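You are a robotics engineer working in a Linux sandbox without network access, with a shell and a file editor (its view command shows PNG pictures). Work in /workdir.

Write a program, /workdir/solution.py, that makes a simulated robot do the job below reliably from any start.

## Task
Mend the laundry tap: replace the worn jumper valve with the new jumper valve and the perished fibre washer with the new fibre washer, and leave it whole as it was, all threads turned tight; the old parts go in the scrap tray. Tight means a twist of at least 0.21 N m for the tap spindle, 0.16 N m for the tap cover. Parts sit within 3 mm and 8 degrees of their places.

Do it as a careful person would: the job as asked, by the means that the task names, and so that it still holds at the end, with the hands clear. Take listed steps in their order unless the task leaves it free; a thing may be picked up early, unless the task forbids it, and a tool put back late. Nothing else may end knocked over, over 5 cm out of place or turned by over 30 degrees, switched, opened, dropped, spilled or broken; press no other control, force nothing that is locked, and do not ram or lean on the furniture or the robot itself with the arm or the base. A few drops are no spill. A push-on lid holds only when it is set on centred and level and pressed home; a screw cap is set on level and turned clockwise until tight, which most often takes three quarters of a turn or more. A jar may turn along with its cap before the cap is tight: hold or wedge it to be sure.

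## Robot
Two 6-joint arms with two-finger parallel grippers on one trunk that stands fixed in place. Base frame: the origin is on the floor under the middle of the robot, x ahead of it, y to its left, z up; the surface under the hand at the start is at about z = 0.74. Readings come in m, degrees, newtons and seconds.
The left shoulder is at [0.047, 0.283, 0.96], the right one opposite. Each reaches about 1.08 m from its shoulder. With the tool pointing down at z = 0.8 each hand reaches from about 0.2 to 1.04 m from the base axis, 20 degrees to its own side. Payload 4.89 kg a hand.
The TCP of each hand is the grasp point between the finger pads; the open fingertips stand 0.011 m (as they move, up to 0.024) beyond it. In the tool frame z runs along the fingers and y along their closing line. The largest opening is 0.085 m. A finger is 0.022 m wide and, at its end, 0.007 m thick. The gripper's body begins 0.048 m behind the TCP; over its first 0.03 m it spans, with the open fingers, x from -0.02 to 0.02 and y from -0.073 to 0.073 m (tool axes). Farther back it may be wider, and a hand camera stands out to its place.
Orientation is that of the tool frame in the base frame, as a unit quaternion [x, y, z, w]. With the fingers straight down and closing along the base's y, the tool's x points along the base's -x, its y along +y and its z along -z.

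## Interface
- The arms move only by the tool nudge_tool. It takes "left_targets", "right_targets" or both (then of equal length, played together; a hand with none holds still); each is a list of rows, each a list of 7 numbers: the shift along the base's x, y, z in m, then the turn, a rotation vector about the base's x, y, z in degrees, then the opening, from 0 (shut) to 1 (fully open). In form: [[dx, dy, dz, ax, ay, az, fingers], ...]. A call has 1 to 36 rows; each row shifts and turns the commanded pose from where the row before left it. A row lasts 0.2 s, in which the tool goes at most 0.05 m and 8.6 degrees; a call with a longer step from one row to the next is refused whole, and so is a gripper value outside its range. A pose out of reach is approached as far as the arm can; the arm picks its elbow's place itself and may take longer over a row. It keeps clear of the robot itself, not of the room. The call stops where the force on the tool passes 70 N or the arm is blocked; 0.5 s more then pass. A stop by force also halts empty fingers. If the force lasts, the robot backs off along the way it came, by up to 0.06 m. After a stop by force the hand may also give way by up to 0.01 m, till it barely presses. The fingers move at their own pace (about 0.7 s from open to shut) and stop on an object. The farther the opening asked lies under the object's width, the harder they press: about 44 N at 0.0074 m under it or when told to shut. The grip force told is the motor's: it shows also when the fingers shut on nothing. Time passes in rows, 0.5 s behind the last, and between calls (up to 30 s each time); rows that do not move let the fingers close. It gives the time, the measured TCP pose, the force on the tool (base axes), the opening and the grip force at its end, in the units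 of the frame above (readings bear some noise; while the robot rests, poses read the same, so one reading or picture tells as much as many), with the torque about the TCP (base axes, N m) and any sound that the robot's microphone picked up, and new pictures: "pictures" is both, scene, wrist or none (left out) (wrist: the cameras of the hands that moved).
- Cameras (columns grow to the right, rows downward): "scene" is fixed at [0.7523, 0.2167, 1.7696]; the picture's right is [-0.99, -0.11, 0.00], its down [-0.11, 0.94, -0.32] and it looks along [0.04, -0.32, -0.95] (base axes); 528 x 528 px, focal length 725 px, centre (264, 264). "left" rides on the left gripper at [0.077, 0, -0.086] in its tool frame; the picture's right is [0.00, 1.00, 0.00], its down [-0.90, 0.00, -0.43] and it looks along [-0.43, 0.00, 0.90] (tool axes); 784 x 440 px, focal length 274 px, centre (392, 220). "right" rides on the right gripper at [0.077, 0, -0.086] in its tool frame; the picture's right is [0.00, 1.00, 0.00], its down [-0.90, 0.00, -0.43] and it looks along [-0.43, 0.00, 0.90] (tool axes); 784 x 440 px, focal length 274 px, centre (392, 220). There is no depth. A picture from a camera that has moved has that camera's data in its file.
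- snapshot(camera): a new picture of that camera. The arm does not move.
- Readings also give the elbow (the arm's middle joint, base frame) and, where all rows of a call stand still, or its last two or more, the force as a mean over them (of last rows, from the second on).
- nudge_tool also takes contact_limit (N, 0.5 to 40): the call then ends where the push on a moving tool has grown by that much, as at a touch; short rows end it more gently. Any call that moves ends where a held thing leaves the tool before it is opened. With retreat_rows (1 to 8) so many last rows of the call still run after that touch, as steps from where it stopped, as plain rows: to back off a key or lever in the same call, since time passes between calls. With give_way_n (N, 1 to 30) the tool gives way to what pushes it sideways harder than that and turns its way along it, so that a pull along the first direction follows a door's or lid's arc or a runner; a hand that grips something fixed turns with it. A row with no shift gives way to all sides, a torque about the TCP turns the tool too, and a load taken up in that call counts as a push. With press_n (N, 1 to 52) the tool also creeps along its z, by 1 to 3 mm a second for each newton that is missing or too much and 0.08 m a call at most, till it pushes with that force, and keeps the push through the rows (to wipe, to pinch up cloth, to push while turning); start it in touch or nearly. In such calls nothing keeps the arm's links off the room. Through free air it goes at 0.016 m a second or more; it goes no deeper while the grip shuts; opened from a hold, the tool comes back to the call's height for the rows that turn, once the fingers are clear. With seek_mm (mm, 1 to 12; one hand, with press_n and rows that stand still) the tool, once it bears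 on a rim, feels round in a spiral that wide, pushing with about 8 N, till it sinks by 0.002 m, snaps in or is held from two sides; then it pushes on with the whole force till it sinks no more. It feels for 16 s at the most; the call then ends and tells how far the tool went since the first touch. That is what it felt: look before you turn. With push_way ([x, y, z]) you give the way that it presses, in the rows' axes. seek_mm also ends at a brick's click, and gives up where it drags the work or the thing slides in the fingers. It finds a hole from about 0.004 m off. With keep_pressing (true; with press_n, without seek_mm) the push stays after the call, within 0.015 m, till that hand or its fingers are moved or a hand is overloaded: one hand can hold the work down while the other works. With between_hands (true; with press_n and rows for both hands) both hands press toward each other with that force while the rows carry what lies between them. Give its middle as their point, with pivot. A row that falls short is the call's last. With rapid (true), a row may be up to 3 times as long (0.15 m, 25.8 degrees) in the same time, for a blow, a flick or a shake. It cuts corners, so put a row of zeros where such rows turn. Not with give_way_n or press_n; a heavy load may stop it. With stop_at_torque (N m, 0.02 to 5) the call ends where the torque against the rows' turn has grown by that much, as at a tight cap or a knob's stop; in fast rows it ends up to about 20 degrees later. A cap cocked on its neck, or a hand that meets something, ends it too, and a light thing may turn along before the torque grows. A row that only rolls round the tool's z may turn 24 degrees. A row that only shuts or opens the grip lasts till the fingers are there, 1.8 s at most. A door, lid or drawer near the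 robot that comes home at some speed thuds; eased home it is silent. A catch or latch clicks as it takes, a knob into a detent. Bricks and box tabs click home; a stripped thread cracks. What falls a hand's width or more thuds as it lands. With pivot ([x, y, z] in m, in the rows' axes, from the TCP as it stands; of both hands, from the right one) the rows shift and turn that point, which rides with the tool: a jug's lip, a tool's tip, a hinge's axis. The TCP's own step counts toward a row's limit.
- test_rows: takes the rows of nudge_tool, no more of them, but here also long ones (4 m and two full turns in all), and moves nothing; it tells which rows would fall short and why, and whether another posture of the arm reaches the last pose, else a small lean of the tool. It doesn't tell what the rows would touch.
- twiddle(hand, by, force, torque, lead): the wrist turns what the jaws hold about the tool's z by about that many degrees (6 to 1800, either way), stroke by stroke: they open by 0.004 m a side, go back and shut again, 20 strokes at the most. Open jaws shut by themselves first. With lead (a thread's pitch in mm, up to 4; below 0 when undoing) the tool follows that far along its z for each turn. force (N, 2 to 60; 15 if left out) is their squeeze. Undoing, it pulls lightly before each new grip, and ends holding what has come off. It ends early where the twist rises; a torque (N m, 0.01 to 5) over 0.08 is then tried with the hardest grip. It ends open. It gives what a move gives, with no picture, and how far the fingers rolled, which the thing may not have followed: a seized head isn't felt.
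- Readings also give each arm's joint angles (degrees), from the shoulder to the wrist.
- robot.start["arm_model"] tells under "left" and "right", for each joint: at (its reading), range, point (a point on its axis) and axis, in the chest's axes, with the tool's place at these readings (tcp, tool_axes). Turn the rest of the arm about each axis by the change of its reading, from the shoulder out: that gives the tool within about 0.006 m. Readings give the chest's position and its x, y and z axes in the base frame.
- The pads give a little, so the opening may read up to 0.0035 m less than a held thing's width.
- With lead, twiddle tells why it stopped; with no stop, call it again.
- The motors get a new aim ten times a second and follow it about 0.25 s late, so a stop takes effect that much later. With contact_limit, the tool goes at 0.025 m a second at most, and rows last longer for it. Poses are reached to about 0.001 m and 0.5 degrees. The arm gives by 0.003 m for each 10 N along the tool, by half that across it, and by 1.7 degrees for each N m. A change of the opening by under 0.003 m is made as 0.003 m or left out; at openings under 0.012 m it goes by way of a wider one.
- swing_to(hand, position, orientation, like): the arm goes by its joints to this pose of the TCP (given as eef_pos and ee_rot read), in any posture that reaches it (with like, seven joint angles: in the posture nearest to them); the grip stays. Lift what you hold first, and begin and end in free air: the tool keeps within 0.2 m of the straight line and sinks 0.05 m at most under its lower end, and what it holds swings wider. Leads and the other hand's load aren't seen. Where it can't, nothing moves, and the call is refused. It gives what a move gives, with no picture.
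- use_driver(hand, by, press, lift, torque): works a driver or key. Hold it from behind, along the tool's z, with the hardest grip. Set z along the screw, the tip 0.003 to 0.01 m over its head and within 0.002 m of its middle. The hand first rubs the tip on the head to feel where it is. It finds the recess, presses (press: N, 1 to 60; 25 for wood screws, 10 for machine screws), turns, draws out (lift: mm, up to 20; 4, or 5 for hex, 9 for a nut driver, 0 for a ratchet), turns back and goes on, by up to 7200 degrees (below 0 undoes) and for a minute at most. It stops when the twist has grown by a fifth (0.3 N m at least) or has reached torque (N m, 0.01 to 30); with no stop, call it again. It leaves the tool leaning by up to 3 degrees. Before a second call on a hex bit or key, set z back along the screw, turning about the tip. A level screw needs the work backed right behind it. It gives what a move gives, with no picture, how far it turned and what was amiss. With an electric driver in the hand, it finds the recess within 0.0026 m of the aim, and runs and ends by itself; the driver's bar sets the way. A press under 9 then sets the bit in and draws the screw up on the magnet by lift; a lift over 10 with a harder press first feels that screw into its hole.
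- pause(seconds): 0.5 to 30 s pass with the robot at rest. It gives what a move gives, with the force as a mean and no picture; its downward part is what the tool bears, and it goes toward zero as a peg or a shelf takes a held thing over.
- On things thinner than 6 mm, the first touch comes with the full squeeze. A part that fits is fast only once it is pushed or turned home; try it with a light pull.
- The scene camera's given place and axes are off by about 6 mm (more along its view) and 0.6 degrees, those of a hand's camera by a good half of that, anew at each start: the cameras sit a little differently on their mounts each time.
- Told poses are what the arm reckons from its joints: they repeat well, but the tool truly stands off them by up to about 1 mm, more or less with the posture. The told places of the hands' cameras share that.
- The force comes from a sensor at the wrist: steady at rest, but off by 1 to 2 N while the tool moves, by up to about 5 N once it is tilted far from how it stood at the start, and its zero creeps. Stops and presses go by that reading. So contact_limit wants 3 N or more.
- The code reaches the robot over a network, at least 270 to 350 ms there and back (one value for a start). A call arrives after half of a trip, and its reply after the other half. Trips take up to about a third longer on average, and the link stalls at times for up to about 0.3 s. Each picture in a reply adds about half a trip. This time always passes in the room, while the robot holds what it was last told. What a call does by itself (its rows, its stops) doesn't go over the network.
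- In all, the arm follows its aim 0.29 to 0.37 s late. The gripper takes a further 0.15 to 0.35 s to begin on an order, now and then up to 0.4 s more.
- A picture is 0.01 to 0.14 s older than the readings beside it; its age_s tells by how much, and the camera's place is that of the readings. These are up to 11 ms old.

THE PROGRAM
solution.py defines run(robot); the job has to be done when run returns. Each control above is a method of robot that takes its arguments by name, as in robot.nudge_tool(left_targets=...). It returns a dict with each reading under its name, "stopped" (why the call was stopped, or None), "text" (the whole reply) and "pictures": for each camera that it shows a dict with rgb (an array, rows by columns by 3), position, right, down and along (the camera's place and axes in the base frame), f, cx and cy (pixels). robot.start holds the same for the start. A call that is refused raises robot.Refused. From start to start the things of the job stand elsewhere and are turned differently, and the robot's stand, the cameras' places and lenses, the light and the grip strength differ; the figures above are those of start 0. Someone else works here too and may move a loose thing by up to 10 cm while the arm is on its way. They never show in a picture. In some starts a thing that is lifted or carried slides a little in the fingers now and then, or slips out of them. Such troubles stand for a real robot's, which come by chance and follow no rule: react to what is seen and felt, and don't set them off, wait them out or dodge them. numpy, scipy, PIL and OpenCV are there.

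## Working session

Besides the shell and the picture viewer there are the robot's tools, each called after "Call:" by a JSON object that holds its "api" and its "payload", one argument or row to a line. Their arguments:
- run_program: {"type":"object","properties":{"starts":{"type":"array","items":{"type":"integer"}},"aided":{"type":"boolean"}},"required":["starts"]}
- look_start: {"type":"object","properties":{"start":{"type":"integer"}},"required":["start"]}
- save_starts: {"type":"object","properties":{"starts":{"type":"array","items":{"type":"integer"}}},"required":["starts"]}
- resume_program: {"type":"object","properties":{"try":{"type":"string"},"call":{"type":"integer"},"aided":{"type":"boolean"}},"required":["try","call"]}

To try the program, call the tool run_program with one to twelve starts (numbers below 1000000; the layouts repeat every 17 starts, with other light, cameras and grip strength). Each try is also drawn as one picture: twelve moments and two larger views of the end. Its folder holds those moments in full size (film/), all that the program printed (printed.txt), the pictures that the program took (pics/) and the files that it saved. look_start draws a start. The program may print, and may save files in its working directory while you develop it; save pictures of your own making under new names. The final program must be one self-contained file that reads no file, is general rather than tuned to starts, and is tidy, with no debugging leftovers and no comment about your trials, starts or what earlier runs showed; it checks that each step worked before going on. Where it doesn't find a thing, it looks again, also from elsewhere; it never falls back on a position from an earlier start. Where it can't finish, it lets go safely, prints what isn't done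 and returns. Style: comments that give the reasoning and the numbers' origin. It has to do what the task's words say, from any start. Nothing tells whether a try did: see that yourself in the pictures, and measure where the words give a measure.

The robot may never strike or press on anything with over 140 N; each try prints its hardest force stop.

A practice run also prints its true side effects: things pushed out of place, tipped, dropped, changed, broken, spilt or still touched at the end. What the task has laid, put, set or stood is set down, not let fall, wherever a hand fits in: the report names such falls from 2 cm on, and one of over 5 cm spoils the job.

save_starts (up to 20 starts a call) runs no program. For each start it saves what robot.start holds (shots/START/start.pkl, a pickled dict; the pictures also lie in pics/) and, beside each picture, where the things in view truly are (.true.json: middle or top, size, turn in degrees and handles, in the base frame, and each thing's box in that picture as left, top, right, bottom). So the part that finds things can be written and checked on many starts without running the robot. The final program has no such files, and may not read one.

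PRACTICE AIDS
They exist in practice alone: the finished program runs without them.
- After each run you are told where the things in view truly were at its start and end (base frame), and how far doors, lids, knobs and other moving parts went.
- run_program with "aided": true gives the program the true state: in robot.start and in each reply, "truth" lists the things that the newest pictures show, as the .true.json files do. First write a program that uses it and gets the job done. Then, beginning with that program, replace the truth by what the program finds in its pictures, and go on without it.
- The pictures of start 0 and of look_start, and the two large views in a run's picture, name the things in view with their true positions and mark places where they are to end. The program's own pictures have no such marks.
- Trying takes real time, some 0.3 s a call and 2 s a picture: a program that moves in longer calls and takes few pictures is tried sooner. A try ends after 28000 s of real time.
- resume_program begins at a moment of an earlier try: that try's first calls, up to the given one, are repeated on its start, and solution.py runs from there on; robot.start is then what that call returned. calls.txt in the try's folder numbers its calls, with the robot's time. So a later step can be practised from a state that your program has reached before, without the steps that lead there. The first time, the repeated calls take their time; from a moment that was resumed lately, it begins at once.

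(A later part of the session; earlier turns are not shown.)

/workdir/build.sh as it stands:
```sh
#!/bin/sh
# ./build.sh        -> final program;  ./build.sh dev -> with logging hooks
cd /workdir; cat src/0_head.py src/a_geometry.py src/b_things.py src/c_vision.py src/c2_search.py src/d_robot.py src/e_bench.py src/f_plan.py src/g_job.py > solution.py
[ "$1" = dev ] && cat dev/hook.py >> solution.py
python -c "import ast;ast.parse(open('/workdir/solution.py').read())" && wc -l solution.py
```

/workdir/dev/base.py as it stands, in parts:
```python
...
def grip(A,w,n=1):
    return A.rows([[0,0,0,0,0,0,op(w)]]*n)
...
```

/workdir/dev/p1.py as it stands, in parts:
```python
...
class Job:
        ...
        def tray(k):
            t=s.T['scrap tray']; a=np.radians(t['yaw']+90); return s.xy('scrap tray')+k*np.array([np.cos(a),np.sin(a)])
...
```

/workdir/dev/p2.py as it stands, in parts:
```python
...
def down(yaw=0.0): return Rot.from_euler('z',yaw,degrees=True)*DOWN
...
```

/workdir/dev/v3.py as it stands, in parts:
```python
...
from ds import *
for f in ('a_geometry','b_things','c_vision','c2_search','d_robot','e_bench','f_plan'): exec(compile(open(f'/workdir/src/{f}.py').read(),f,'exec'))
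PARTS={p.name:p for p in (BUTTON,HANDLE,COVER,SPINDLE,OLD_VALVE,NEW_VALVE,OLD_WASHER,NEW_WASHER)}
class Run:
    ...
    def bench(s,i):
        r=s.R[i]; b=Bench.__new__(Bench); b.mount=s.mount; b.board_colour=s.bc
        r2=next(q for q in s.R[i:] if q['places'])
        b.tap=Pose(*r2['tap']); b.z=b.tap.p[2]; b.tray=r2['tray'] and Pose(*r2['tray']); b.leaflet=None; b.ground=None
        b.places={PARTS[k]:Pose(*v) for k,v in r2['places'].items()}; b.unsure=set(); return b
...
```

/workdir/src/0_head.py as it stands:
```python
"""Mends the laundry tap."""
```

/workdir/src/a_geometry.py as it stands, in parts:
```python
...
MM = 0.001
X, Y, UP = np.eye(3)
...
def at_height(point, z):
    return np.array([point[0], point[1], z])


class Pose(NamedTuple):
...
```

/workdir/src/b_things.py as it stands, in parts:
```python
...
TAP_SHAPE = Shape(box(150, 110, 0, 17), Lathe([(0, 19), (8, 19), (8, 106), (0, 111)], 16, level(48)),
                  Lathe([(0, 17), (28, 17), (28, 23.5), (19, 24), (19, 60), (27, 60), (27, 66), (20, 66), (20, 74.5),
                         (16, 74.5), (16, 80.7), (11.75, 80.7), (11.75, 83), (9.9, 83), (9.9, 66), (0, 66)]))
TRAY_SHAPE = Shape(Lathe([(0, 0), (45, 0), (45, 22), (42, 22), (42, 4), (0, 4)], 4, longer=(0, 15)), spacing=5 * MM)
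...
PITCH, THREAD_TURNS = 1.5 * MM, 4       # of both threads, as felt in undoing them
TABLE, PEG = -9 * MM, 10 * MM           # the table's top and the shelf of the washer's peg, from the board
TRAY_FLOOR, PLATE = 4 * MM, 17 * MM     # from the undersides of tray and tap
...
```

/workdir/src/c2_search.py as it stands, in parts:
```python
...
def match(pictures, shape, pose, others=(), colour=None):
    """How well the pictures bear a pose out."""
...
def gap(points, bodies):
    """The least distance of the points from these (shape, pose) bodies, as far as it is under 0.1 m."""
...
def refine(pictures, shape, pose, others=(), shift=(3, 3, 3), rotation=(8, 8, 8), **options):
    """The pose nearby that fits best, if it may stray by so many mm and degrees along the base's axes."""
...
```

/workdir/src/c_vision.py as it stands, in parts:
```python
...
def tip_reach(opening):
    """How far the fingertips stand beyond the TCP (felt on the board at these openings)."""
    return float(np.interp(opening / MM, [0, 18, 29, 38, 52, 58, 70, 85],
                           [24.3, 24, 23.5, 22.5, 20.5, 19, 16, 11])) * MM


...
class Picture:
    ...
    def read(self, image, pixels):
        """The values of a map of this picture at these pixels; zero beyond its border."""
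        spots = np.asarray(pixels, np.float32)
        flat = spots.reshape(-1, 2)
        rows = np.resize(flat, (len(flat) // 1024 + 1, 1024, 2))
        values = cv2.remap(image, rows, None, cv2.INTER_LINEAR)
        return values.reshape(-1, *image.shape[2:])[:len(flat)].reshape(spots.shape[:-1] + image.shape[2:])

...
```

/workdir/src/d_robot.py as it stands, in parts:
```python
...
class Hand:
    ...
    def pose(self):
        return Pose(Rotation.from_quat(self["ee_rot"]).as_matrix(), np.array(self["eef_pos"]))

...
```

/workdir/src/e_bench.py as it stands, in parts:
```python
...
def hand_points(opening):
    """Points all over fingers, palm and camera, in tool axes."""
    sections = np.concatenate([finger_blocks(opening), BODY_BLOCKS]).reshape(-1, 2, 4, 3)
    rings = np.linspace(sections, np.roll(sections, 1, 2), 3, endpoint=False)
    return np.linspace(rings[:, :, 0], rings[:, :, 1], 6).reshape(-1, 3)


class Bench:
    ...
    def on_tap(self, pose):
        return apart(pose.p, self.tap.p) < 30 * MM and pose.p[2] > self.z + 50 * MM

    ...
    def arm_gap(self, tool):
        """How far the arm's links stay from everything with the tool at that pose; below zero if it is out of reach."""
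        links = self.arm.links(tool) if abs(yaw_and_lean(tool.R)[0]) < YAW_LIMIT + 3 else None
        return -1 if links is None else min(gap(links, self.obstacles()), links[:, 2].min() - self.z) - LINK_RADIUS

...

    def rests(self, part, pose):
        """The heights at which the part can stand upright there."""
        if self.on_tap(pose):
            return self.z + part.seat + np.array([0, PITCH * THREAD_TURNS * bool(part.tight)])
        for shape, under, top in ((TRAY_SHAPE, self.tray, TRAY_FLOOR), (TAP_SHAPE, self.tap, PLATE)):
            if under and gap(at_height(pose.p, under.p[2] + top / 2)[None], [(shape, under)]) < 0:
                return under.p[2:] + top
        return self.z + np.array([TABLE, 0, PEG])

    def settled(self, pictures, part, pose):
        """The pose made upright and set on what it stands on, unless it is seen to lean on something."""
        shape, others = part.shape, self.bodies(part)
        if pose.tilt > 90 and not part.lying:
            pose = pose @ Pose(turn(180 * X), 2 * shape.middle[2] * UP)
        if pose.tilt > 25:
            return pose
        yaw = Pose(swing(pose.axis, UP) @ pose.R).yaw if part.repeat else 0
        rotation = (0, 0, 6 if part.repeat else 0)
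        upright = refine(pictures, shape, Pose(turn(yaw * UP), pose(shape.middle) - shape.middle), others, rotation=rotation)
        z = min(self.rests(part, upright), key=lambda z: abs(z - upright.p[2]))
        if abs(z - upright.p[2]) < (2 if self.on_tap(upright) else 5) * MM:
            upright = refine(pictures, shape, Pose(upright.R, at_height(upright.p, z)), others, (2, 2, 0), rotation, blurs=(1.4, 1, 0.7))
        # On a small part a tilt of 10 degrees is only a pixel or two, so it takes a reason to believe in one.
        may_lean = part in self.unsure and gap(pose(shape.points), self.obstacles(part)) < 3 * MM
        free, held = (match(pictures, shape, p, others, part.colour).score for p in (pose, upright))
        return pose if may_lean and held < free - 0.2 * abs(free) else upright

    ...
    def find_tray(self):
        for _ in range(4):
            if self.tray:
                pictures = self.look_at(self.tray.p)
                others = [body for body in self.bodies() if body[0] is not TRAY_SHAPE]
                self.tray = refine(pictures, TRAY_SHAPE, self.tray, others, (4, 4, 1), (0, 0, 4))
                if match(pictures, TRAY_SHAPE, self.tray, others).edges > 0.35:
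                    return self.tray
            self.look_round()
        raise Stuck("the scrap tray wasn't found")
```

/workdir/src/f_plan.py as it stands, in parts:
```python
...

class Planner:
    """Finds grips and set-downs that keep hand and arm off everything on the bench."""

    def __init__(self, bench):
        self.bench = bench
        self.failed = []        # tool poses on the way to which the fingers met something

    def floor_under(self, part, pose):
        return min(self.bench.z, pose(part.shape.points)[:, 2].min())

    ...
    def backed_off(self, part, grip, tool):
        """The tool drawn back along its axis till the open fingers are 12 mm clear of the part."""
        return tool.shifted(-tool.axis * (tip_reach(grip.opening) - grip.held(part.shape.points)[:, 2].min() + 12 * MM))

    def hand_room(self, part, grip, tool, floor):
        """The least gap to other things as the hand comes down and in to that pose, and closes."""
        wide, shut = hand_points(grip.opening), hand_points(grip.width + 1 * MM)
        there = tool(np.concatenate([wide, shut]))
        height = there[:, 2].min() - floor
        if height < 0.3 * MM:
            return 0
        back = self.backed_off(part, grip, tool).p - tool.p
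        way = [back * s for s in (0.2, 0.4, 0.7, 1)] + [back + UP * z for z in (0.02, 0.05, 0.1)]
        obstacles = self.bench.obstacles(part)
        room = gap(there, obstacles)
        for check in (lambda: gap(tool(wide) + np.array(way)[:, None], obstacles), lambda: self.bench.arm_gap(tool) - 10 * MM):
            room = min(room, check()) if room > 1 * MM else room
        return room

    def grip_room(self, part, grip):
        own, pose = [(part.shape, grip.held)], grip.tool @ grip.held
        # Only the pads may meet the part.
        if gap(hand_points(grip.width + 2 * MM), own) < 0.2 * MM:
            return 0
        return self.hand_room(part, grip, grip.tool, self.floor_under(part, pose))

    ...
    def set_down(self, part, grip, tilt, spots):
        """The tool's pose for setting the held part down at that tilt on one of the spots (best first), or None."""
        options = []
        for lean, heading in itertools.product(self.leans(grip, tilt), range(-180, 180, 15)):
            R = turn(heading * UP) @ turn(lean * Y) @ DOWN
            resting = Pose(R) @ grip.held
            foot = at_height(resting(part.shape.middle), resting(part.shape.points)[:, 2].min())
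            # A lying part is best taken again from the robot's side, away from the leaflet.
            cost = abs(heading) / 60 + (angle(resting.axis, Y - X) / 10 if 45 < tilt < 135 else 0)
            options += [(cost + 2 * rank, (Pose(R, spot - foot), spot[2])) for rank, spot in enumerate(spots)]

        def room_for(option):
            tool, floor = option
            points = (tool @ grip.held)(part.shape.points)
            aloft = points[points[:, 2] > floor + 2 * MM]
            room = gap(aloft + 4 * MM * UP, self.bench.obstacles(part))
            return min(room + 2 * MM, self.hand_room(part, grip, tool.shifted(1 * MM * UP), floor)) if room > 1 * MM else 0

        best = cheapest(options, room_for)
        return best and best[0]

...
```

Call:
{"api": "run_program", "payload": {
  "starts": [0,9,15,3],
  "aided": true
}}

```text
start 0: the program ran to its end; ended at 887 s after 354 calls; force stops 0; side effects: none; picture: runs/028_start0/film.png
truly, at the start (base frame, m): jumper valve middle [0.699, -0.196, 0.767], turned -31.0 degrees; fibre washer middle [0.555, -0.018, 0.76], turned -180.0 degrees; cross handle middle [0.82, -0.068, 0.875], turned -180.0 degrees; tap spindle middle [0.82, -0.068, 0.858], turned -180.0 degrees; tap cover middle [0.82, -0.068, 0.838], turned 180.0 degrees; tap button middle [0.82, -0.068, 0.891], turned -180.0 degrees; tap scrap top [0.593, -0.2, 0.753], turned 76.0 degrees; scrap tray middle [0.593, -0.2, 0.76], turned 76.0 degrees
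truly, at the end (base frame, m): jumper valve middle [0.699, -0.196, 0.767], turned -31.0 degrees; fibre washer middle [0.555, -0.018, 0.76], turned -180.0 degrees; cross handle middle [0.67, -0.026, 0.759], turned -180.0 degrees; tap spindle middle [0.548, -0.096, 0.783], turned 90.0 degrees; tap cover middle [0.618, -0.092, 0.772], turned 90.0 degrees; tap button middle [0.693, -0.098, 0.755], turned -157.0 degrees; worn jumper valve middle [0.563, -0.193, 0.771], turned -179.0 degrees; perished fibre washer middle [0.82, -0.068, 0.831], turned -180.0 degrees; tap scrap top [0.593, -0.2, 0.753], turned 76.0 degrees; scrap tray middle [0.593, -0.2, 0.76], turned 76.0 degrees; tap body middle [0.839, -0.068, 0.79], turned -180.0 degrees; tap board middle [0.82, -0.093, 0.753], turned -180.0 degrees; apricot towel middle [0.364, -0.07, 0.759], its own corners [[0.454, 0.016, 0.747], [0.271, 0.012, 0.747], [0.283, -0.165, 0.792], [0.456, -0.172, 0.747]], 30% lying open; towel basket middle [0.365, -0.078, 0.757], turned -180.0 degrees; tap leaflet middle [0.903, -0.37, 0.873], turned 174.0 degrees
k: no way was found to take the perished fibre washer and set it down
Setback: no way was found to take the perished fibre washer and set it down
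Setback: no way was found to take the perished fibre washer and set it down
Setback: no way was found to take the perished fibre washer and set it down
Setback: no way was found to take the perished fibre washer and set it down
Setback: no way was found to take the perished fibre washer and set it down
Stopped, as the perished fibre washer couldn't be brought to its place. Not done: put the perished fibre washer in the tray; fit the jumper valve; fit

start 9: the program ran to its end; ended at 1041 s after 411 calls; force stops 0; side effects: none; picture: runs/028_start9/film.png
truly, at the start (base frame, m): jumper valve middle [0.688, -0.369, 0.746], turned -163.0 degrees; fibre washer middle [0.555, -0.118, 0.76], turned 180.0 degrees; cross handle middle [0.82, -0.168, 0.875], turned -180.0 degrees; tap cover middle [0.82, -0.168, 0.838], turned 180.0 degrees; tap button middle [0.82, -0.168, 0.891], turned -180.0 degrees; tap scrap top [0.558, -0.248, 0.753], turned 180.0 degrees; scrap tray middle [0.558, -0.248, 0.76], turned 180.0 degrees; tap leaflet middle [0.85, -0.515, 0.873], turned -169.0 degrees; apricot towel middle [0.364, -0.17, 0.759], its own corners [[0.454, -0.084, 0.747], [0.271, -0.088, 0.747], [0.283, -0.265, 0.792], [0.456, -0.272, 0.747]], 30% lying open; towel basket middle [0.365, -0.178, 0.757], turned -180.0 degrees
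truly, at the end (base frame, m): jumper valve middle [0.688, -0.369, 0.746], turned -163.0 degrees; fibre washer middle [0.555, -0.118, 0.76], turned -180.0 degrees; cross handle middle [0.668, -0.13, 0.759], turned 180.0 degrees; tap spindle middle [0.754, -0.283, 0.783], turned 91.0 degrees; tap cover middle [0.679, -0.273, 0.772], turned -81.0 degrees; tap button middle [0.693, -0.198, 0.755], turned -154.0 degrees; worn jumper valve middle [0.559, -0.218, 0.771], turned -180.0 degrees; perished fibre washer middle [0.82, -0.168, 0.831], turned -180.0 degrees; tap scrap top [0.558, -0.248, 0.753], turned 180.0 degrees; scrap tray middle [0.558, -0.248, 0.76], turned 180.0 degrees; apricot towel middle [0.364, -0.17, 0.759], its own corners [[0.454, -0.084, 0.747], [0.271, -0.088, 0.747], [0.283, -0.265, 0.792], [0.456, -0.272, 0.747]], 30% lying open; towel basket middle [0.365, -0.178, 0.757], turned -180.0 degrees; tap body middle [0.839, -0.168, 0.79], turned -180.0 degrees; tap board middle [0.82, -0.193, 0.753], turned -180.0 degrees; tap leaflet middle [0.85, -0.515, 0.873], turned -169.0 degrees
k: no way was found to take the perished fibre washer and set it down
Setback: no way was found to take the perished fibre washer and set it down
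Setback: no way was found to take the perished fibre washer and set it down
Setback: no way was found to take the perished fibre washer and set it down
Setback: no way was found to take the perished fibre washer and set it down
Setback: no way was found to take the perished fibre washer and set it down
Stopped, as the perished fibre washer couldn't be brought to its place. Not done: put the perished fibre washer in the tray; fit the jumper valve; fit

start 15: the program ran to its end; ended at 928 s after 365 calls; force stops 0; side effects: none; picture: runs/028_start15/film.png
truly, at the start (base frame, m): jumper valve middle [0.481, -0.162, 0.757], turned 99.0 degrees; fibre washer middle [0.555, -0.118, 0.76], turned -180.0 degrees; cross handle middle [0.82, -0.168, 0.875], turned -180.0 degrees; tap cover middle [0.82, -0.168, 0.838], turned 180.0 degrees; tap button middle [0.82, -0.168, 0.891], turned -180.0 degrees; tap scrap top [0.592, -0.3, 0.753], turned 89.0 degrees; scrap tray middle [0.592, -0.3, 0.76], turned 89.0 degrees; tap leaflet middle [0.785, -0.515, 0.873], turned -180.0 degrees; apricot towel middle [0.364, -0.17, 0.759], its own corners [[0.454, -0.084, 0.747], [0.27, -0.088, 0.747], [0.283, -0.265, 0.792], [0.456, -0.272, 0.747]], 30% lying open; towel basket middle [0.365, -0.178, 0.757], turned -180.0 degrees
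truly, at the end (base frame, m): jumper valve middle [0.481, -0.162, 0.757], turned 99.0 degrees; fibre washer middle [0.555, -0.118, 0.76], turned -180.0 degrees; cross handle middle [0.668, -0.129, 0.759], turned -180.0 degrees; tap spindle middle [0.719, -0.274, 0.783], turned 90.0 degrees; tap cover middle [0.61, -0.189, 0.772], turned 89.0 degrees; tap button middle [0.692, -0.198, 0.755], turned 180.0 degrees; worn jumper valve middle [0.621, -0.301, 0.771], turned -180.0 degrees; perished fibre washer middle [0.82, -0.168, 0.831], turned -180.0 degrees; tap scrap top [0.592, -0.3, 0.753], turned 89.0 degrees; scrap tray middle [0.592, -0.3, 0.76], turned 89.0 degrees; tap leaflet middle [0.785, -0.515, 0.873], turned -180.0 degrees; tap body middle [0.839, -0.168, 0.79], turned -180.0 degrees; tap board middle [0.82, -0.193, 0.753], turned -180.0 degrees; apricot towel middle [0.364, -0.17, 0.759], its own corners [[0.454, -0.084, 0.747], [0.27, -0.088, 0.747], [0.283, -0.265, 0.792], [0.456, -0.272, 0.747]], 30% lying open; towel basket middle [0.365, -0.178, 0.757], turned -180.0 degrees
k: no way was found to take the perished fibre washer and set it down
Setback: no way was found to take the perished fibre washer and set it down
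Setback: no way was found to take the perished fibre washer and set it down
Setback: no way was found to take the perished fibre washer and set it down
Setback: no way was found to take the perished fibre washer and set it down
Setback: no way was found to take the perished fibre washer and set it down
Stopped, as the perished fibre washer couldn't be brought to its place. Not done: put the perished fibre washer in the tray; fit the jumper valve; fit

start 3: the program ran to its end; ended at 913 s after 366 calls; force stops 0; side effects: none; picture: runs/028_start3/film.png
truly, at the start (base frame, m): jumper valve middle [0.65, -0.15, 0.767], turned -98.0 degrees; fibre washer middle [0.555, -0.068, 0.76], turned -180.0 degrees; cross handle middle [0.82, -0.118, 0.875], turned -180.0 degrees; tap spindle middle [0.82, -0.118, 0.858], turned -180.0 degrees; tap cover middle [0.82, -0.118, 0.838], turned 180.0 degrees; tap button middle [0.82, -0.118, 0.891], turned -180.0 degrees; tap scrap top [0.558, -0.198, 0.753], turned 180.0 degrees; tap leaflet middle [0.728, -0.429, 0.873], turned 177.0 degrees; scrap tray middle [0.558, -0.198, 0.76], turned 180.0 degrees
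truly, at the end (base frame, m): jumper valve middle [0.65, -0.15, 0.767], turned -98.0 degrees; fibre washer middle [0.555, -0.068, 0.76], turned -180.0 degrees; cross handle middle [0.683, -0.221, 0.759], turned 180.0 degrees; tap spindle middle [0.762, -0.232, 0.783], turned 90.0 degrees; tap cover middle [0.641, -0.067, 0.772], turned 85.0 degrees; tap button middle [0.692, -0.112, 0.755], turned 180.0 degrees; worn jumper valve middle [0.558, -0.168, 0.771], turned -179.0 degrees; perished fibre washer middle [0.82, -0.118, 0.831], turned -180.0 degrees; tap scrap top [0.558, -0.198, 0.753], turned 180.0 degrees; scrap tray middle [0.558, -0.198, 0.76], turned 180.0 degrees; tap leaflet middle [0.728, -0.429, 0.873], turned 177.0 degrees; apricot towel middle [0.364, -0.12, 0.759], its own corners [[0.454, -0.034, 0.747], [0.271, -0.038, 0.747], [0.283, -0.215, 0.792], [0.456, -0.222, 0.747]], 30% lying open; towel basket middle [0.365, -0.128, 0.757], turned -180.0 degrees; tap body middle [0.839, -0.118, 0.79], turned -180.0 degrees; tap board middle [0.82, -0.143, 0.753], turned -180.0 degrees
k: no way was found to take the perished fibre washer and set it down
Setback: no way was found to take the perished fibre washer and set it down
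Setback: no way was found to take the perished fibre washer and set it down
Setback: no way was found to take the perished fibre washer and set it down
Setback: no way was found to take the perished fibre washer and set it down
Setback: no way was found to take the perished fibre washer and set it down
Stopped, as the perished fibre washer couldn't be brought to its place. Not done: put the perished fibre washer in the tray; fit the jumper valve; fit
```

```bash
cd /workdir; ls runs | tail -5; grep -v "seen? False" runs/028_start0/log.txt | sed -n '/put_aside tap spindle/,$p' | cut -c1-190 | head -60; grep -h "Setback" runs/028_*/log.txt | sort | uniq -c
```

```text
027_start9
028_start0
028_start15
028_start3
028_start9
 257.1 ===== put_aside tap spindle
 266.2    follow [0.3 -0.3] 0.5 0.41
 266.2    seen? True tap spindle [1635.42 0.47 6677.41 0.90] at [0.1 0.2 75.0] tilt 0 yaw -0 ERR [0.2 0.0 0.7] true tilt 0
 266.2 found tap spindle at [-0.0 0.1 75.0] tilt 0 yaw -0 ERR [0.2 0.0 0.7] true tilt 0 cpu 0.8
 266.2 plan grip [-0.0 0.1 110.5] yaw -150 lean [0 -0] pitch 0 open 45 place [-272.0 -27.0 35.5] yaw 0 lean [0 0] cpu 0.4
 271.8    drift 0.0
 276.6    feel False [-0.1 0.6 110.2] yaw -150 F [-0.2 0.0 0.2] Tz 0.01 w 44.9
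 279.4    closed [0.0 0.2 110.4] yaw -150 F [0.7 -0.5 0.2] Tz 0.15 w 28.9
 280.9    stroke False [-0.1 0.3 110.5] yaw -127 F [1.0 -0.8 0.4] Tz -0.03 w 28.9
 284.1    stroke False [-0.3 0.1 111.5] yaw 150 F [-0.4 -0.6 -4.5] Tz -0.03 w 28.6
 293.1    closed [-0.3 0.2 111.9] yaw -150 F [-0.4 0.1 0.3] Tz 0.01 w 28.6
 296.6    stroke False [-0.2 0.2 113.5] yaw 150 F [-1.0 -0.1 -5.5] Tz -0.03 w 28.6
 306.2    closed [-0.1 0.2 113.0] yaw -150 F [-0.1 -0.4 0.2] Tz 0.00 w 28.6
 309.7    stroke False [-0.1 0.2 114.3] yaw 150 F [-0.6 -0.2 -5.1] Tz 0.00 w 28.6
 320.2    closed [0.2 0.5 113.4] yaw -150 F [-0.8 1.3 0.2] Tz 0.00 w 28.6
 323.7    stroke False [0.3 -0.1 115.0] yaw 150 F [-0.6 0.5 -7.9] Tz 0.00 w 28.6
 332.9    closed [-0.1 0.2 114.9] yaw -150 F [-0.6 1.2 0.4] Tz 0.00 w 28.6
 336.5    stroke False [0.9 0.4 118.5] yaw 150 F [-0.6 -0.2 -1.0] Tz -0.01 w 28.6
 340.2    feel False [0.6 0.1 153.2] yaw 150 F [-0.5 0.1 -1.2] Tz -0.02 w 28.6
 346.7    feel True [-272.2 -27.4 34.9] yaw 0 F [-0.2 -0.1 0.4] Tz 0.02 w 28.6
 359.1    seen? True tap spindle [1372.67 0.46 6138.58 0.92] at [-271.7 -27.4 0.6] tilt 0 yaw 150 ERR [0.5 0.4 1.3] true tilt 0
 359.1 found tap spindle at [-271.9 -27.6 0.0] tilt 0 yaw 150 ERR [0.4 0.3 0.7] true tilt 0 cpu 0.3
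 359.1 ===== scrap worn jumper valve
 368.8    follow [0.3 0.0] 0.6 0.41
 368.8    seen? True worn jumper valve [469.25 0.36 1757.76 0.81] at [1.0 0.1 65.8] tilt 1 yaw -1 ERR [0.5 0.3 0.5] true tilt 0
 368.8 found worn jumper valve at [1.2 0.4 66.0] tilt 0 yaw -0 ERR [0.4 0.3 0.7] true tilt 0 cpu 0.6
 378.6 tray [-226.9 -131.6 -1.3] 76 [0.3 0.3 -11.6]
 378.6 plan grip [1.2 0.4 110.5] yaw -0 lean [0 0] pitch 0 open 22 place [-256.1 -124.6 47.2] yaw 0 lean [0 0] cpu 0.3
 383.6    drift 0.0
 389.6    feel False [1.7 0.5 110.4] yaw 0 F [-0.4 -0.4 0.1] Tz 0.01 w 22.4
 394.6    closed [1.8 0.7 109.8] yaw -0 F [-0.2 -0.2 0.2] Tz 0.00 w 6.5
 396.6    feel False [1.8 0.6 132.3] yaw -0 F [-0.7 0.2 0.1] Tz -0.02 w 6.5
 402.2    feel True [-255.7 -124.6 47.6] yaw 0 F [0.2 0.1 1.6] Tz 0.00 w 6.5
 414.2    seen? True worn jumper valve [635.08 0.55 1717.37 0.91] at [-256.5 -124.9 2.5] tilt 0 yaw 6 ERR [0.8 0.0 -0.8] true tilt 0
 414.2 found worn jumper valve at [-256.4 -124.9 2.7] tilt 0 yaw 0 ERR [0.8 0.0 -0.6] true tilt 0 cpu 0.3
 422.9 tray [-226.7 -131.5 -1.6] 77 [0.6 0.4 -11.9]
 422.9 ===== scrap perished fibre washer
 432.4    follow [0.1 0.3] 0.5 0.41
 432.4    seen? True perished fibre washer [1230.88 0.50 4946.97 0.53] at [-0.3 0.5 79.8] tilt 0 yaw -6 ERR [0.0 0.5 0.0] true tilt 0
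 432.4 found perished fibre washer at [-0.2 0.5 80.7] tilt 0 yaw 0 ERR [0.0 0.5 0.9] true tilt 0 cpu 0.6
 442.2 tray [-226.8 -131.6 -1.6] 77 [0.5 0.3 -11.9]
Setback: no way was found to take the perished fibre washer and set it down
 442.2 recover [-217.2 -149.1 109.3] yaw 120 F [-0.4 0.2 0.0] Tz -0.01 w 85.3
 476.2    feel False [-216.9 -149.1 138.8] yaw 120 F [-0.2 0.1 0.1] Tz -0.02 w 85.3
 488.9    follow [0.1 0.1] 0.6 0.41
 488.9    seen? True perished fibre washer [1166.72 0.50 4843.36 0.60] at [-0.4 0.3 79.5] tilt 0 yaw 7 ERR [-0.1 0.3 -0.3] true tilt 0
 488.9 found perished fibre washer at [-0.4 0.4 80.7] tilt 0 yaw 0 ERR [-0.1 0.4 0.9] true tilt 0 cpu 0.5
 498.6 tray [-226.6 -131.6 -1.4] 77 [0.6 0.3 -11.7]
Setback: no way was found to take the perished fibre washer and set it down
 498.6 recover [-217.1 -149.2 109.6] yaw 120 F [-0.4 0.2 0.5] Tz -0.01 w 85.3
 532.7    feel False [-217.7 -149.1 139.6] yaw 120 F [0.3 0.0 0.4] Tz -0.02 w 85.3
 545.4    follow [0.1 0.0] 0.6 0.41
 545.4    seen? True perished fibre washer [1168.02 0.50 4870.48 0.37] at [-0.4 0.2 79.6] tilt 0 yaw -3 ERR [-0.1 0.2 -0.2] true tilt 0
 545.4 found perished fibre washer at [-0.3 0.3 80.7] tilt 0 yaw 0 ERR [-0.0 0.2 0.9] true tilt 0 cpu 0.5
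 555.1 tray [-226.7 -131.5 -1.6] 77 [0.6 0.5 -11.9]
Setback: no way was found to take the perished fibre washer and set it down
 555.1 recover [-216.5 -150.0 110.3] yaw 120 F [-0.6 0.1 0.2] Tz 0.00 w 85.3
 589.2    feel False [-216.7 -149.9 140.2] yaw 120 F [0.0 0.1 0.0] Tz -0.02 w 85.3
 601.9    follow [0.1 0.1] 0.6 0.41
 601.9    seen? True perished fibre washer [1169.07 0.51 4867.46 0.56] at [-0.3 0.3 79.6] tilt 0 yaw 4 ERR [-0.1 0.3 -0.2] true tilt 0
     32 Setback: no way was found to take the perished fibre washer and set it down
      1 Setback: stopped in row 12 (right hand): the held thing left the tool; the commanded pose is now the measured one
```

```bash
cd /workdir; cat > dev/sub.py <<'E'
def sub(f,a,b):
    f='/workdir/src/'+f+'.py'; s=open(f).read(); assert s.count(a)==1,(f,a,s.count(a)); open(f,'w').write(s.replace(a,b))
def between(f,a,b,new):
    f='/workdir/src/'+f+'.py'; s=open(f).read(); assert s.count(a)==1,(f,a,s.count(a)); i=s.index(a); j=s.index(b,i+1) if b else len(s); open(f,'w').write(s[:i]+new+s[j:])
E
python - <<'E'
exec(open('/workdir/dev/sub.py').read())
between('e_bench','    def rests(','    def settled(','''    def floor_at(self, point):
        """The height of what lies under that point: the tray's floor, the tap's plate or the board."""
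        for shape, under, top in ((TRAY_SHAPE, self.tray, TRAY_FLOOR), (TAP_SHAPE, self.tap, PLATE)):
            if under and gap(at_height(point, under.p[2] + top / 2)[None], [(shape, under)]) < 0:
                return under.p[2] + top
        return self.z

    def rests(self, part, pose):
        """The heights at which the part can stand upright there."""
        if self.on_tap(pose):
            return self.z + part.seat + np.array([0, PITCH * THREAD_TURNS * bool(part.tight)])
        floor = self.floor_at(pose.p)
        return floor + np.array([TABLE, 0, PEG] if floor == self.z else [0])

''')
sub('e_bench','''                self.tray = refine(pictures, TRAY_SHAPE, self.tray, others, (4, 4, 1), (0, 0, 4))
''','''                poses = [refine(pictures, TRAY_SHAPE, Pose(self.tray.R, at_height(self.tray.p, z)), others, (4, 4, 0), (0, 0, 4))
                         for z in (self.z, self.z + TABLE)]
                self.tray = max(poses, key=lambda pose: match(pictures, TRAY_SHAPE, pose, others).score)
''')
sub('f_plan',"return min(self.bench.z, pose(part.shape.points)[:, 2].min())","return min(self.bench.floor_at(pose(part.shape.middle)), pose(part.shape.points)[:, 2].min())")
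between('f_plan',"        wide, shut = hand_points(grip.opening)","    def grip_room",'''        wide, shut = tool(hand_points(grip.opening)), tool(hand_points(grip.width + 1 * MM))
        if shut[:, 2].min() < floor + 0.3 * MM or wide[:, 2].min() < floor + 0.3 * MM:
            return 0
        back = self.backed_off(part, grip, tool).p - tool.p
        way = np.array([back * s for s in (0.2, 0.4, 0.7, 1)] + [back + UP * z for z in (0.02, 0.05, 0.1)])
        obstacles, room = self.bench.obstacles(part), np.inf
        for points in (np.concatenate([wide, shut]), wide + way[:, None]):
            room = min(room, gap(off_floor(points, floor), obstacles))
            if room < 1 * MM:
                return 0
        return min(room, self.bench.arm_gap(tool) - 10 * MM)

''')
sub('f_plan','''class Planner:''','''def off_floor(points, floor):
    """The points, raised as far as needed for the floor under them not to count as being in their way."""
    return np.maximum(points, [-np.inf, -np.inf, floor + 6 * MM])


class Planner:''')
sub('f_plan',"""            foot = at_height(resting(part.shape.middle), resting(part.shape.points)[:, 2].min())
""","""            # The fingertips reach a little past a washer, and are then the first to come down.
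            lowest = resting(part.shape.points)[:, 2].min() if grip.pitch else -max(grip.held.p[2], tip_reach(grip.width))
            foot = at_height(resting(part.shape.middle), lowest)
""")
sub('f_plan',"""            points = (tool @ grip.held)(part.shape.points)
            aloft = points[points[:, 2] > floor + 2 * MM]
            room = gap(aloft + 4 * MM * UP, self.bench.obstacles(part))
""","""            room = gap(off_floor((tool @ grip.held)(part.shape.points), floor), self.bench.obstacles(part))
""")
E
grep -n "lowest" -B6 -A8 src/f_plan.py | head -50; grep -n "left the tool" -B6 -A14 runs/028_*/log.txt | cut -c1-210
```

```text
113-        """The tool's pose for setting the held part down at that tilt on one of the spots (best first), or None."""
114-        options = []
115-        for lean, heading in itertools.product(self.leans(grip, tilt), range(-180, 180, 15)):
116-            R = turn(heading * UP) @ turn(lean * Y) @ DOWN
117-            resting = Pose(R) @ grip.held
118-            # The fingertips reach a little past a washer, and are then the first to come down.
119:            lowest = resting(part.shape.points)[:, 2].min() if grip.pitch else -max(grip.held.p[2], tip_reach(grip.width))
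120:            foot = at_height(resting(part.shape.middle), lowest)
121-            # A lying part is best taken again from the robot's side, away from the leaflet.
122-            cost = abs(heading) / 60 + (angle(resting.axis, Y - X) / 10 if 45 < tilt < 135 else 0)
123-            options += [(cost + 2 * rank, (Pose(R, spot - foot), spot[2])) for rank, spot in enumerate(spots)]
124-
125-        def room_for(option):
126-            tool, floor = option
127-            room = gap(off_floor((tool @ grip.held)(part.shape.points), floor), self.bench.obstacles(part))
128-            return min(room + 2 * MM, self.hand_room(part, grip, tool.shifted(1 * MM * UP), floor)) if room > 1 * MM else 0
runs/028_start9/log.txt-56- 228.7    stroke False [-0.4 0.4 106.3] yaw 150 F [-0.1 -0.3 -5.1] Tz -0.03 w 52.1
runs/028_start9/log.txt-57- 240.0    closed [-0.3 0.2 105.6] yaw -150 F [0.0 -0.7 0.4] Tz 0.01 w 52.1
runs/028_start9/log.txt-58- 243.6    stroke False [-0.2 0.3 107.0] yaw 150 F [0.1 -0.5 -5.2] Tz -0.03 w 52.1
runs/028_start9/log.txt-59- 256.1    closed [-0.5 0.1 106.9] yaw -150 F [0.4 -0.7 0.7] Tz 0.01 w 52.1
runs/028_start9/log.txt-60- 259.8    stroke False [0.1 -0.1 110.0] yaw 150 F [0.1 0.2 0.3] Tz 0.01 w 52.1
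runs/028_start9/log.txt-61- 266.1    feel False [-0.1 -0.1 194.9] yaw 150 F [0.2 -0.1 -0.4] Tz 0.00 w 52.1
runs/028_start9/log.txt:62:Setback: stopped in row 12 (right hand): the held thing left the tool; the commanded pose is now the measured one
runs/028_start9/log.txt-63- 269.4 recover [-140.3 -99.0 142.8] yaw 0 F [0.4 0.0 0.5] Tz 0.02 w 3.6
runs/028_start9/log.txt-64- 273.6    feel False [-140.4 -98.5 172.3] yaw 0 F [0.4 -0.5 0.0] Tz -0.01 w 16.1
runs/028_start9/log.txt-65- 289.1    follow [-0.1 -0.0] 1.0 0.40
runs/028_start9/log.txt-66- 289.1    seen? False tap cover [3140.98 0.13 18041.74 0.19] at [0.0 0.2 67.0] tilt 1 yaw 3 ERR [67.4 220.1 72.9] true tilt 90
runs/028_start9/log.txt-67- 289.1    seen? False tap cover [2756.61 0.14 16038.93 0.39] at [-0.3 0.4 59.1] tilt 0 yaw -1 ERR [67.4 220.3 65.0] true tilt 90
runs/028_start9/log.txt-68- 316.1 stock tray ('[0.558 -0.248 0.749]', 0) leaflet ('[0.833 -0.422 0.740]', 10) cpu 2.7
runs/028_start9/log.txt-69- 316.1    seen? False tap cover [1478.92 0.08 4783.82 0.99] at [131.4 -251.3 91.5] tilt 157 yaw -117 ERR [203.5 -23.6 53.2] true tilt 90
runs/028_start9/log.txt-70- 316.1    seen? True tap cover [1796.31 0.45 4232.62 0.71] at [-70.0 -243.3 16.9] tilt 93 yaw -112 ERR [-0.9 -0.4 -1.3] true tilt 90
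runs/028_start9/log.txt-71- 316.1    seen? False tap cover [236.40 0.90 0.20 0.19] at [238.8 -250.9 19.6] tilt 106 yaw 48 ERR [289.6 -45.3 -3.7] true tilt 90
runs/028_start9/log.txt-72- 316.1    seen? False tap cover [657.36 0.26 2274.20 0.98] at [-12.1 -285.1 39.0] tilt 124 yaw -81 ERR [52.7 -46.3 9.1] true tilt 90
runs/028_start9/log.txt-73- 316.1 search tap cover True cpu 10.1
runs/028_start9/log.txt-74- 338.5    seen? True tap cover [1359.24 0.44 8389.33 0.82] at [-68.2 -242.1 15.6] tilt 91 yaw -7 ERR [0.8 0.8 -1.8] true tilt 90
runs/028_start9/log.txt-75- 338.5    seen? True tap cover [1376.89 0.44 8624.55 0.82] at [-68.0 -242.0 15.2] tilt 91 yaw -33 ERR [0.7 0.9 -2.1] true tilt 90
runs/028_start9/log.txt-76- 338.5 found tap cover at [-68.0 -242.0 15.2] tilt 91 yaw -33 ERR [0.7 0.9 -2.1] true tilt 90 cpu 20.0
```

```bash
cd /workdir; sed -n 76,110p runs/028_start9/log.txt | cut -c1-200; ./build.sh dev
```

```text
 338.5 found tap cover at [-68.0 -242.0 15.2] tilt 91 yaw -33 ERR [0.7 0.9 -2.1] true tilt 90 cpu 20.0
 338.5 plan grip [-68.1 -216.5 19.8] yaw 80 lean [-55 -8] pitch -36 open 68 place [-145.0 -105.0 25.4] yaw 0 lean [0 -36] cpu 0.4
 347.5    drift 0.0
 355.6    feel False [-66.9 -216.7 19.7] yaw 80 F [0.5 -1.1 0.4] Tz -0.04 w 67.9
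 361.8    closed [-68.0 -216.6 20.3] yaw 80 F [1.4 -1.5 0.5] Tz -0.12 w 51.1
 364.2    feel False [-68.1 -216.8 44.9] yaw 80 F [1.6 -1.6 -0.8] Tz -0.16 w 51.1
 371.8    feel True [-144.9 -104.4 25.8] yaw -0 F [1.0 -0.5 0.6] Tz 0.08 w 51.1
 386.2    seen? True tap cover [3275.45 0.52 16908.55 0.63] at [-141.2 -104.5 0.4] tilt 1 yaw 12 ERR [0.6 0.4 0.3] true tilt 0
 386.2    seen? True tap cover [3275.45 0.52 16908.55 0.63] at [-141.2 -104.5 0.4] tilt 1 yaw 12 ERR [0.6 0.4 0.3] true tilt 0
 386.2 found tap cover at [-140.9 -104.5 0.0] tilt 0 yaw -0 ERR [0.7 0.4 -0.1] true tilt 0 cpu 2.6
 386.2 ===== put_aside tap spindle
 397.9    follow [0.1 -0.0] 0.6 0.42
 397.9    seen? True tap spindle [1579.35 0.54 6255.85 0.88] at [0.0 0.3 75.3] tilt 0 yaw -0 ERR [0.7 0.2 0.2] true tilt 0
 397.9 found tap spindle at [0.0 0.3 75.0] tilt 0 yaw -0 ERR [0.7 0.3 -0.1] true tilt 0 cpu 0.7
 397.9 plan grip [0.0 0.3 110.5] yaw -150 lean [-0 0] pitch 0 open 45 place [-65.0 -114.0 35.5] yaw 0 lean [0 0] cpu 0.1
 401.2    drift 0.0
 406.2    feel False [0.1 0.3 111.0] yaw -150 F [0.3 -0.3 0.7] Tz 0.01 w 45.1
 408.0    closed [-0.0 0.5 111.0] yaw -150 F [-0.3 1.5 1.5] Tz 0.07 w 28.3
 409.7    stroke False [-0.0 0.5 111.1] yaw -126 F [1.3 -1.7 0.8] Tz -0.02 w 28.3
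 413.1    stroke False [-0.1 0.4 112.3] yaw 150 F [1.3 -0.2 -6.1] Tz -0.02 w 28.3
 424.6    closed [-0.4 -0.0 112.1] yaw -150 F [-0.1 0.2 0.9] Tz 0.04 w 28.3
 428.2    stroke False [-0.4 0.4 113.4] yaw 150 F [0.4 -0.1 -5.1] Tz -0.01 w 28.3
 439.3    closed [-0.1 0.2 113.7] yaw -150 F [-0.7 2.4 1.4] Tz 0.03 w 28.3
 443.0    stroke False [-0.0 0.2 114.9] yaw 150 F [0.5 2.8 -2.8] Tz -0.02 w 28.3
 453.0    closed [-0.3 0.1 114.9] yaw -150 F [0.4 -1.1 0.2] Tz 0.01 w 28.3
 456.6    stroke False [-0.4 0.4 116.1] yaw 150 F [-0.6 2.3 -4.4] Tz -0.02 w 28.3
 468.0    closed [-0.8 -0.1 116.2] yaw -150 F [0.7 0.6 0.9] Tz 0.01 w 28.3
 471.6    stroke False [-0.5 0.2 119.9] yaw 150 F [0.6 -0.1 -0.7] Tz 0.00 w 28.3
 475.4    feel False [-0.5 0.4 154.5] yaw 150 F [0.8 -0.6 -0.8] Tz -0.01 w 28.3
 481.6    feel True [-65.0 -114.4 36.4] yaw 0 F [0.2 0.1 1.7] Tz 0.01 w 28.3
 494.9    seen? True tap spindle [1325.03 0.55 5744.50 0.88] at [-66.1 -114.4 0.3] tilt 0 yaw 150 ERR [0.5 0.6 0.2] true tilt 0
 494.9 found tap spindle at [-66.1 -114.3 0.0] tilt 0 yaw 150 ERR [0.6 0.7 -0.1] true tilt 0 cpu 0.3
 494.9 ===== scrap worn jumper valve
 504.4    follow [-0.1 0.0] 0.9 0.43
 504.4    seen? True worn jumper valve [444.99 0.44 1592.97 0.75] at [-0.1 -0.1 65.6] tilt 1 yaw 1 ERR [0.6 0.0 -0.5] true tilt 0
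1623 solution.py
```

Call:
{"api": "run_program", "payload": {
  "starts": [0,9,15,3],
  "aided": true
}}

```text
start 0: the program ran to its end; ended at 1712 s after 787 calls; force stops 0; side effects: none; picture: runs/029_start0/film.png
truly, at the start (base frame, m): jumper valve middle [0.699, -0.196, 0.767], turned -31.0 degrees; fibre washer middle [0.555, -0.018, 0.76], turned -180.0 degrees; cross handle middle [0.82, -0.068, 0.875], turned -180.0 degrees; tap spindle middle [0.82, -0.068, 0.858], turned -180.0 degrees; tap cover middle [0.82, -0.068, 0.838], turned 180.0 degrees; tap button middle [0.82, -0.068, 0.891], turned -180.0 degrees; tap scrap top [0.593, -0.2, 0.753], turned 76.0 degrees; scrap tray middle [0.593, -0.2, 0.76], turned 76.0 degrees
truly, at the end (base frame, m): jumper valve middle [0.82, -0.069, 0.833], turned -77.0 degrees; fibre washer middle [0.82, -0.068, 0.831], turned 178.0 degrees; cross handle middle [0.821, -0.068, 0.875], turned 89.0 degrees; tap spindle middle [0.82, -0.068, 0.858], turned -125.0 degrees; tap cover middle [0.82, -0.068, 0.838], turned -121.0 degrees; tap button middle [0.82, -0.068, 0.891], turned 180.0 degrees; worn jumper valve middle [0.564, -0.193, 0.771], turned 180.0 degrees; perished fibre washer middle [0.604, -0.203, 0.754], turned -150.0 degrees; tap scrap top [0.593, -0.2, 0.753], turned 76.0 degrees; scrap tray middle [0.593, -0.2, 0.76], turned 76.0 degrees; tap body middle [0.839, -0.068, 0.79], turned -180.0 degrees; tap board middle [0.82, -0.093, 0.753], turned 180.0 degrees; apricot towel middle [0.364, -0.07, 0.759], its own corners [[0.454, 0.016, 0.747], [0.271, 0.012, 0.747], [0.283, -0.165, 0.792], [0.456, -0.172, 0.747]], 30% lying open; towel basket middle [0.365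, -0.078, 0.757], turned -180.0 degrees; tap leaflet middle [0.903, -0.37, 0.873], turned 174.0 degrees
et it down
Setback: no way was found to take the perished fibre washer and set it down
Setback: no way was found to take the perished fibre washer and set it down
Setback: no way was found to take the perished fibre washer and set it down
Setback: no way was found to take the perished fibre washer and set it down
Setback: no way was found to take the perished fibre washer and set it down
Setback: no way was found to take the perished fibre washer and set it down
Stopped, as the perished fibre washer couldn't be brought to its place. Not done: check that the perished fibre washer is in the tray

start 9: the program ran to its end; ended at 646 s after 339 calls; force stops 0; side effects: none; picture: runs/029_start9/film.png
truly, at the start (base frame, m): jumper valve middle [0.688, -0.369, 0.746], turned -163.0 degrees; fibre washer middle [0.555, -0.118, 0.76], turned 180.0 degrees; cross handle middle [0.82, -0.168, 0.875], turned -180.0 degrees; tap cover middle [0.82, -0.168, 0.838], turned 180.0 degrees; tap button middle [0.82, -0.168, 0.891], turned -180.0 degrees; tap scrap top [0.558, -0.248, 0.753], turned 180.0 degrees; scrap tray middle [0.558, -0.248, 0.76], turned 180.0 degrees; tap leaflet middle [0.85, -0.515, 0.873], turned -169.0 degrees; apricot towel middle [0.364, -0.17, 0.759], its own corners [[0.454, -0.084, 0.747], [0.271, -0.088, 0.747], [0.283, -0.265, 0.792], [0.456, -0.272, 0.747]], 30% lying open; towel basket middle [0.365, -0.178, 0.757], turned -180.0 degrees
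truly, at the end (base frame, m): jumper valve middle [0.688, -0.369, 0.746], turned -163.0 degrees; fibre washer middle [0.555, -0.118, 0.76], turned -180.0 degrees; cross handle middle [0.671, -0.126, 0.759], turned 180.0 degrees; tap spindle middle [0.755, -0.279, 0.783], turned 90.0 degrees; tap cover middle [0.68, -0.268, 0.772], turned 90.0 degrees; tap button middle [0.691, -0.198, 0.755], turned 180.0 degrees; worn jumper valve middle [0.558, -0.278, 0.771], turned 180.0 degrees; perished fibre washer middle [0.558, -0.236, 0.754], turned -135.0 degrees; tap scrap top [0.558, -0.248, 0.753], turned -180.0 degrees; scrap tray middle [0.558, -0.248, 0.76], turned -180.0 degrees; tap body middle [0.839, -0.168, 0.79], turned -180.0 degrees; apricot towel middle [0.364, -0.17, 0.759], its own corners [[0.454, -0.084, 0.747], [0.271, -0.088, 0.747], [0.283, -0.265, 0.792], [0.456, -0.272, 0.747]], 30% lying open; towel basket middle [0.365, -0.178, 0.757], turned -180.0 degrees; tap board middle [0.82, -0.193, 0.753], turned -180.0 degrees
Stopped, as the jumper valve wasn't found. Not done: fit the jumper valve; fit the fibre washer; fit the tap spindle; fit the tap cover; fit the cross

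start 15: the program ran to its end; ended at 951 s after 491 calls; force stops 0; side effects: none; picture: runs/029_start15/film.png
truly, at the start (base frame, m): jumper valve middle [0.481, -0.162, 0.757], turned 99.0 degrees; fibre washer middle [0.555, -0.118, 0.76], turned -180.0 degrees; cross handle middle [0.82, -0.168, 0.875], turned -180.0 degrees; tap cover middle [0.82, -0.168, 0.838], turned 180.0 degrees; tap button middle [0.82, -0.168, 0.891], turned -180.0 degrees; tap scrap top [0.592, -0.3, 0.753], turned 89.0 degrees; scrap tray middle [0.592, -0.3, 0.76], turned 89.0 degrees; tap leaflet middle [0.785, -0.515, 0.873], turned -180.0 degrees; apricot towel middle [0.364, -0.17, 0.759], its own corners [[0.454, -0.084, 0.747], [0.27, -0.088, 0.747], [0.283, -0.265, 0.792], [0.456, -0.272, 0.747]], 30% lying open; towel basket middle [0.365, -0.178, 0.757], turned -180.0 degrees
truly, at the end (base frame, m): jumper valve middle [0.779, -0.27, 0.767], turned 105.0 degrees; fibre washer middle [0.555, -0.118, 0.76], turned -180.0 degrees; cross handle middle [0.671, -0.126, 0.759], turned -180.0 degrees; tap spindle middle [0.72, -0.273, 0.783], turned 89.0 degrees; tap cover middle [0.617, -0.189, 0.772], turned 89.0 degrees; tap button middle [0.692, -0.198, 0.755], turned 162.0 degrees; worn jumper valve middle [0.622, -0.3, 0.771], turned -179.0 degrees; perished fibre washer middle [0.581, -0.3, 0.754], turned 135.0 degrees; tap scrap top [0.592, -0.3, 0.753], turned 89.0 degrees; tap body middle [0.839, -0.168, 0.79], turned -180.0 degrees; tap board middle [0.82, -0.193, 0.753], turned -180.0 degrees; tap leaflet middle [0.785, -0.515, 0.873], turned -180.0 degrees; scrap tray middle [0.592, -0.3, 0.76], turned 89.0 degrees
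ped in row 7 (right hand): the held thing left the tool; the commanded pose is now the measured one
Setback: the jumper valve has slid in the fingers
Setback: the jumper valve has slid in the fingers
Setback: the jumper valve has slid in the fingers
Setback: the jumper valve has slid in the fingers
Setback: the jumper valve has slid in the fingers
Setback: the jumper valve has slid in the fingers
Setback: the jumper valve has slid in the fingers
Stopped, as the jumper valve couldn't be brought to its place. Not done: fit the jumper valve; fit the fibre washer; fit the tap spindle; fit the tap

start 3: the program ran to its end; ended at 926 s after 503 calls; force stops 0; side effects: none; picture: runs/029_start3/film.png
truly, at the start (base frame, m): jumper valve middle [0.65, -0.15, 0.767], turned -98.0 degrees; fibre washer middle [0.555, -0.068, 0.76], turned -180.0 degrees; cross handle middle [0.82, -0.118, 0.875], turned -180.0 degrees; tap spindle middle [0.82, -0.118, 0.858], turned -180.0 degrees; tap cover middle [0.82, -0.118, 0.838], turned 180.0 degrees; tap button middle [0.82, -0.118, 0.891], turned -180.0 degrees; tap scrap top [0.558, -0.198, 0.753], turned 180.0 degrees; tap leaflet middle [0.728, -0.429, 0.873], turned 177.0 degrees; scrap tray middle [0.558, -0.198, 0.76], turned 180.0 degrees
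truly, at the end (base frame, m): jumper valve middle [0.7, -0.157, 0.767], turned -105.0 degrees; fibre washer middle [0.555, -0.068, 0.76], turned -180.0 degrees; cross handle middle [0.683, -0.22, 0.759], turned -180.0 degrees; tap spindle middle [0.762, -0.233, 0.783], turned 90.0 degrees; tap cover middle [0.642, -0.067, 0.772], turned 90.0 degrees; tap button middle [0.691, -0.112, 0.755], turned -179.0 degrees; worn jumper valve middle [0.558, -0.168, 0.771], turned -180.0 degrees; perished fibre washer middle [0.558, -0.21, 0.754], turned 136.0 degrees; tap scrap top [0.558, -0.198, 0.753], turned 180.0 degrees; tap body middle [0.839, -0.118, 0.79], turned -180.0 degrees; tap board middle [0.82, -0.143, 0.753], turned -180.0 degrees; scrap tray middle [0.558, -0.198, 0.76], turned 180.0 degrees; tap leaflet middle [0.728, -0.429, 0.873], turned 177.0 degrees; apricot towel middle [0.364, -0.12, 0.759], its own corners [[0.454, -0.034, 0.747], [0.271, -0.038, 0.747], [0.283, -0.215, 0.792], [0.456, -0.222, 0.747]], 30% lying open; towel basket middle [0.365, -0.128, 0.757], turned -180.0 degrees
 tool; the commanded pose is now the measured one
Setback: the jumper valve has slid in the fingers
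Setback: the jumper valve has slid in the fingers
Setback: the jumper valve has slid in the fingers
Setback: the jumper valve has slid in the fingers
Setback: the jumper valve has slid in the fingers
Setback: the jumper valve has slid in the fingers
Setback: the jumper valve has slid in the fingers
Setback: the jumper valve has slid in the fingers
Stopped, as the jumper valve couldn't be brought to its place. Not done: fit the jumper valve; fit the fibre washer; fit the tap spindle; fit the tap
```

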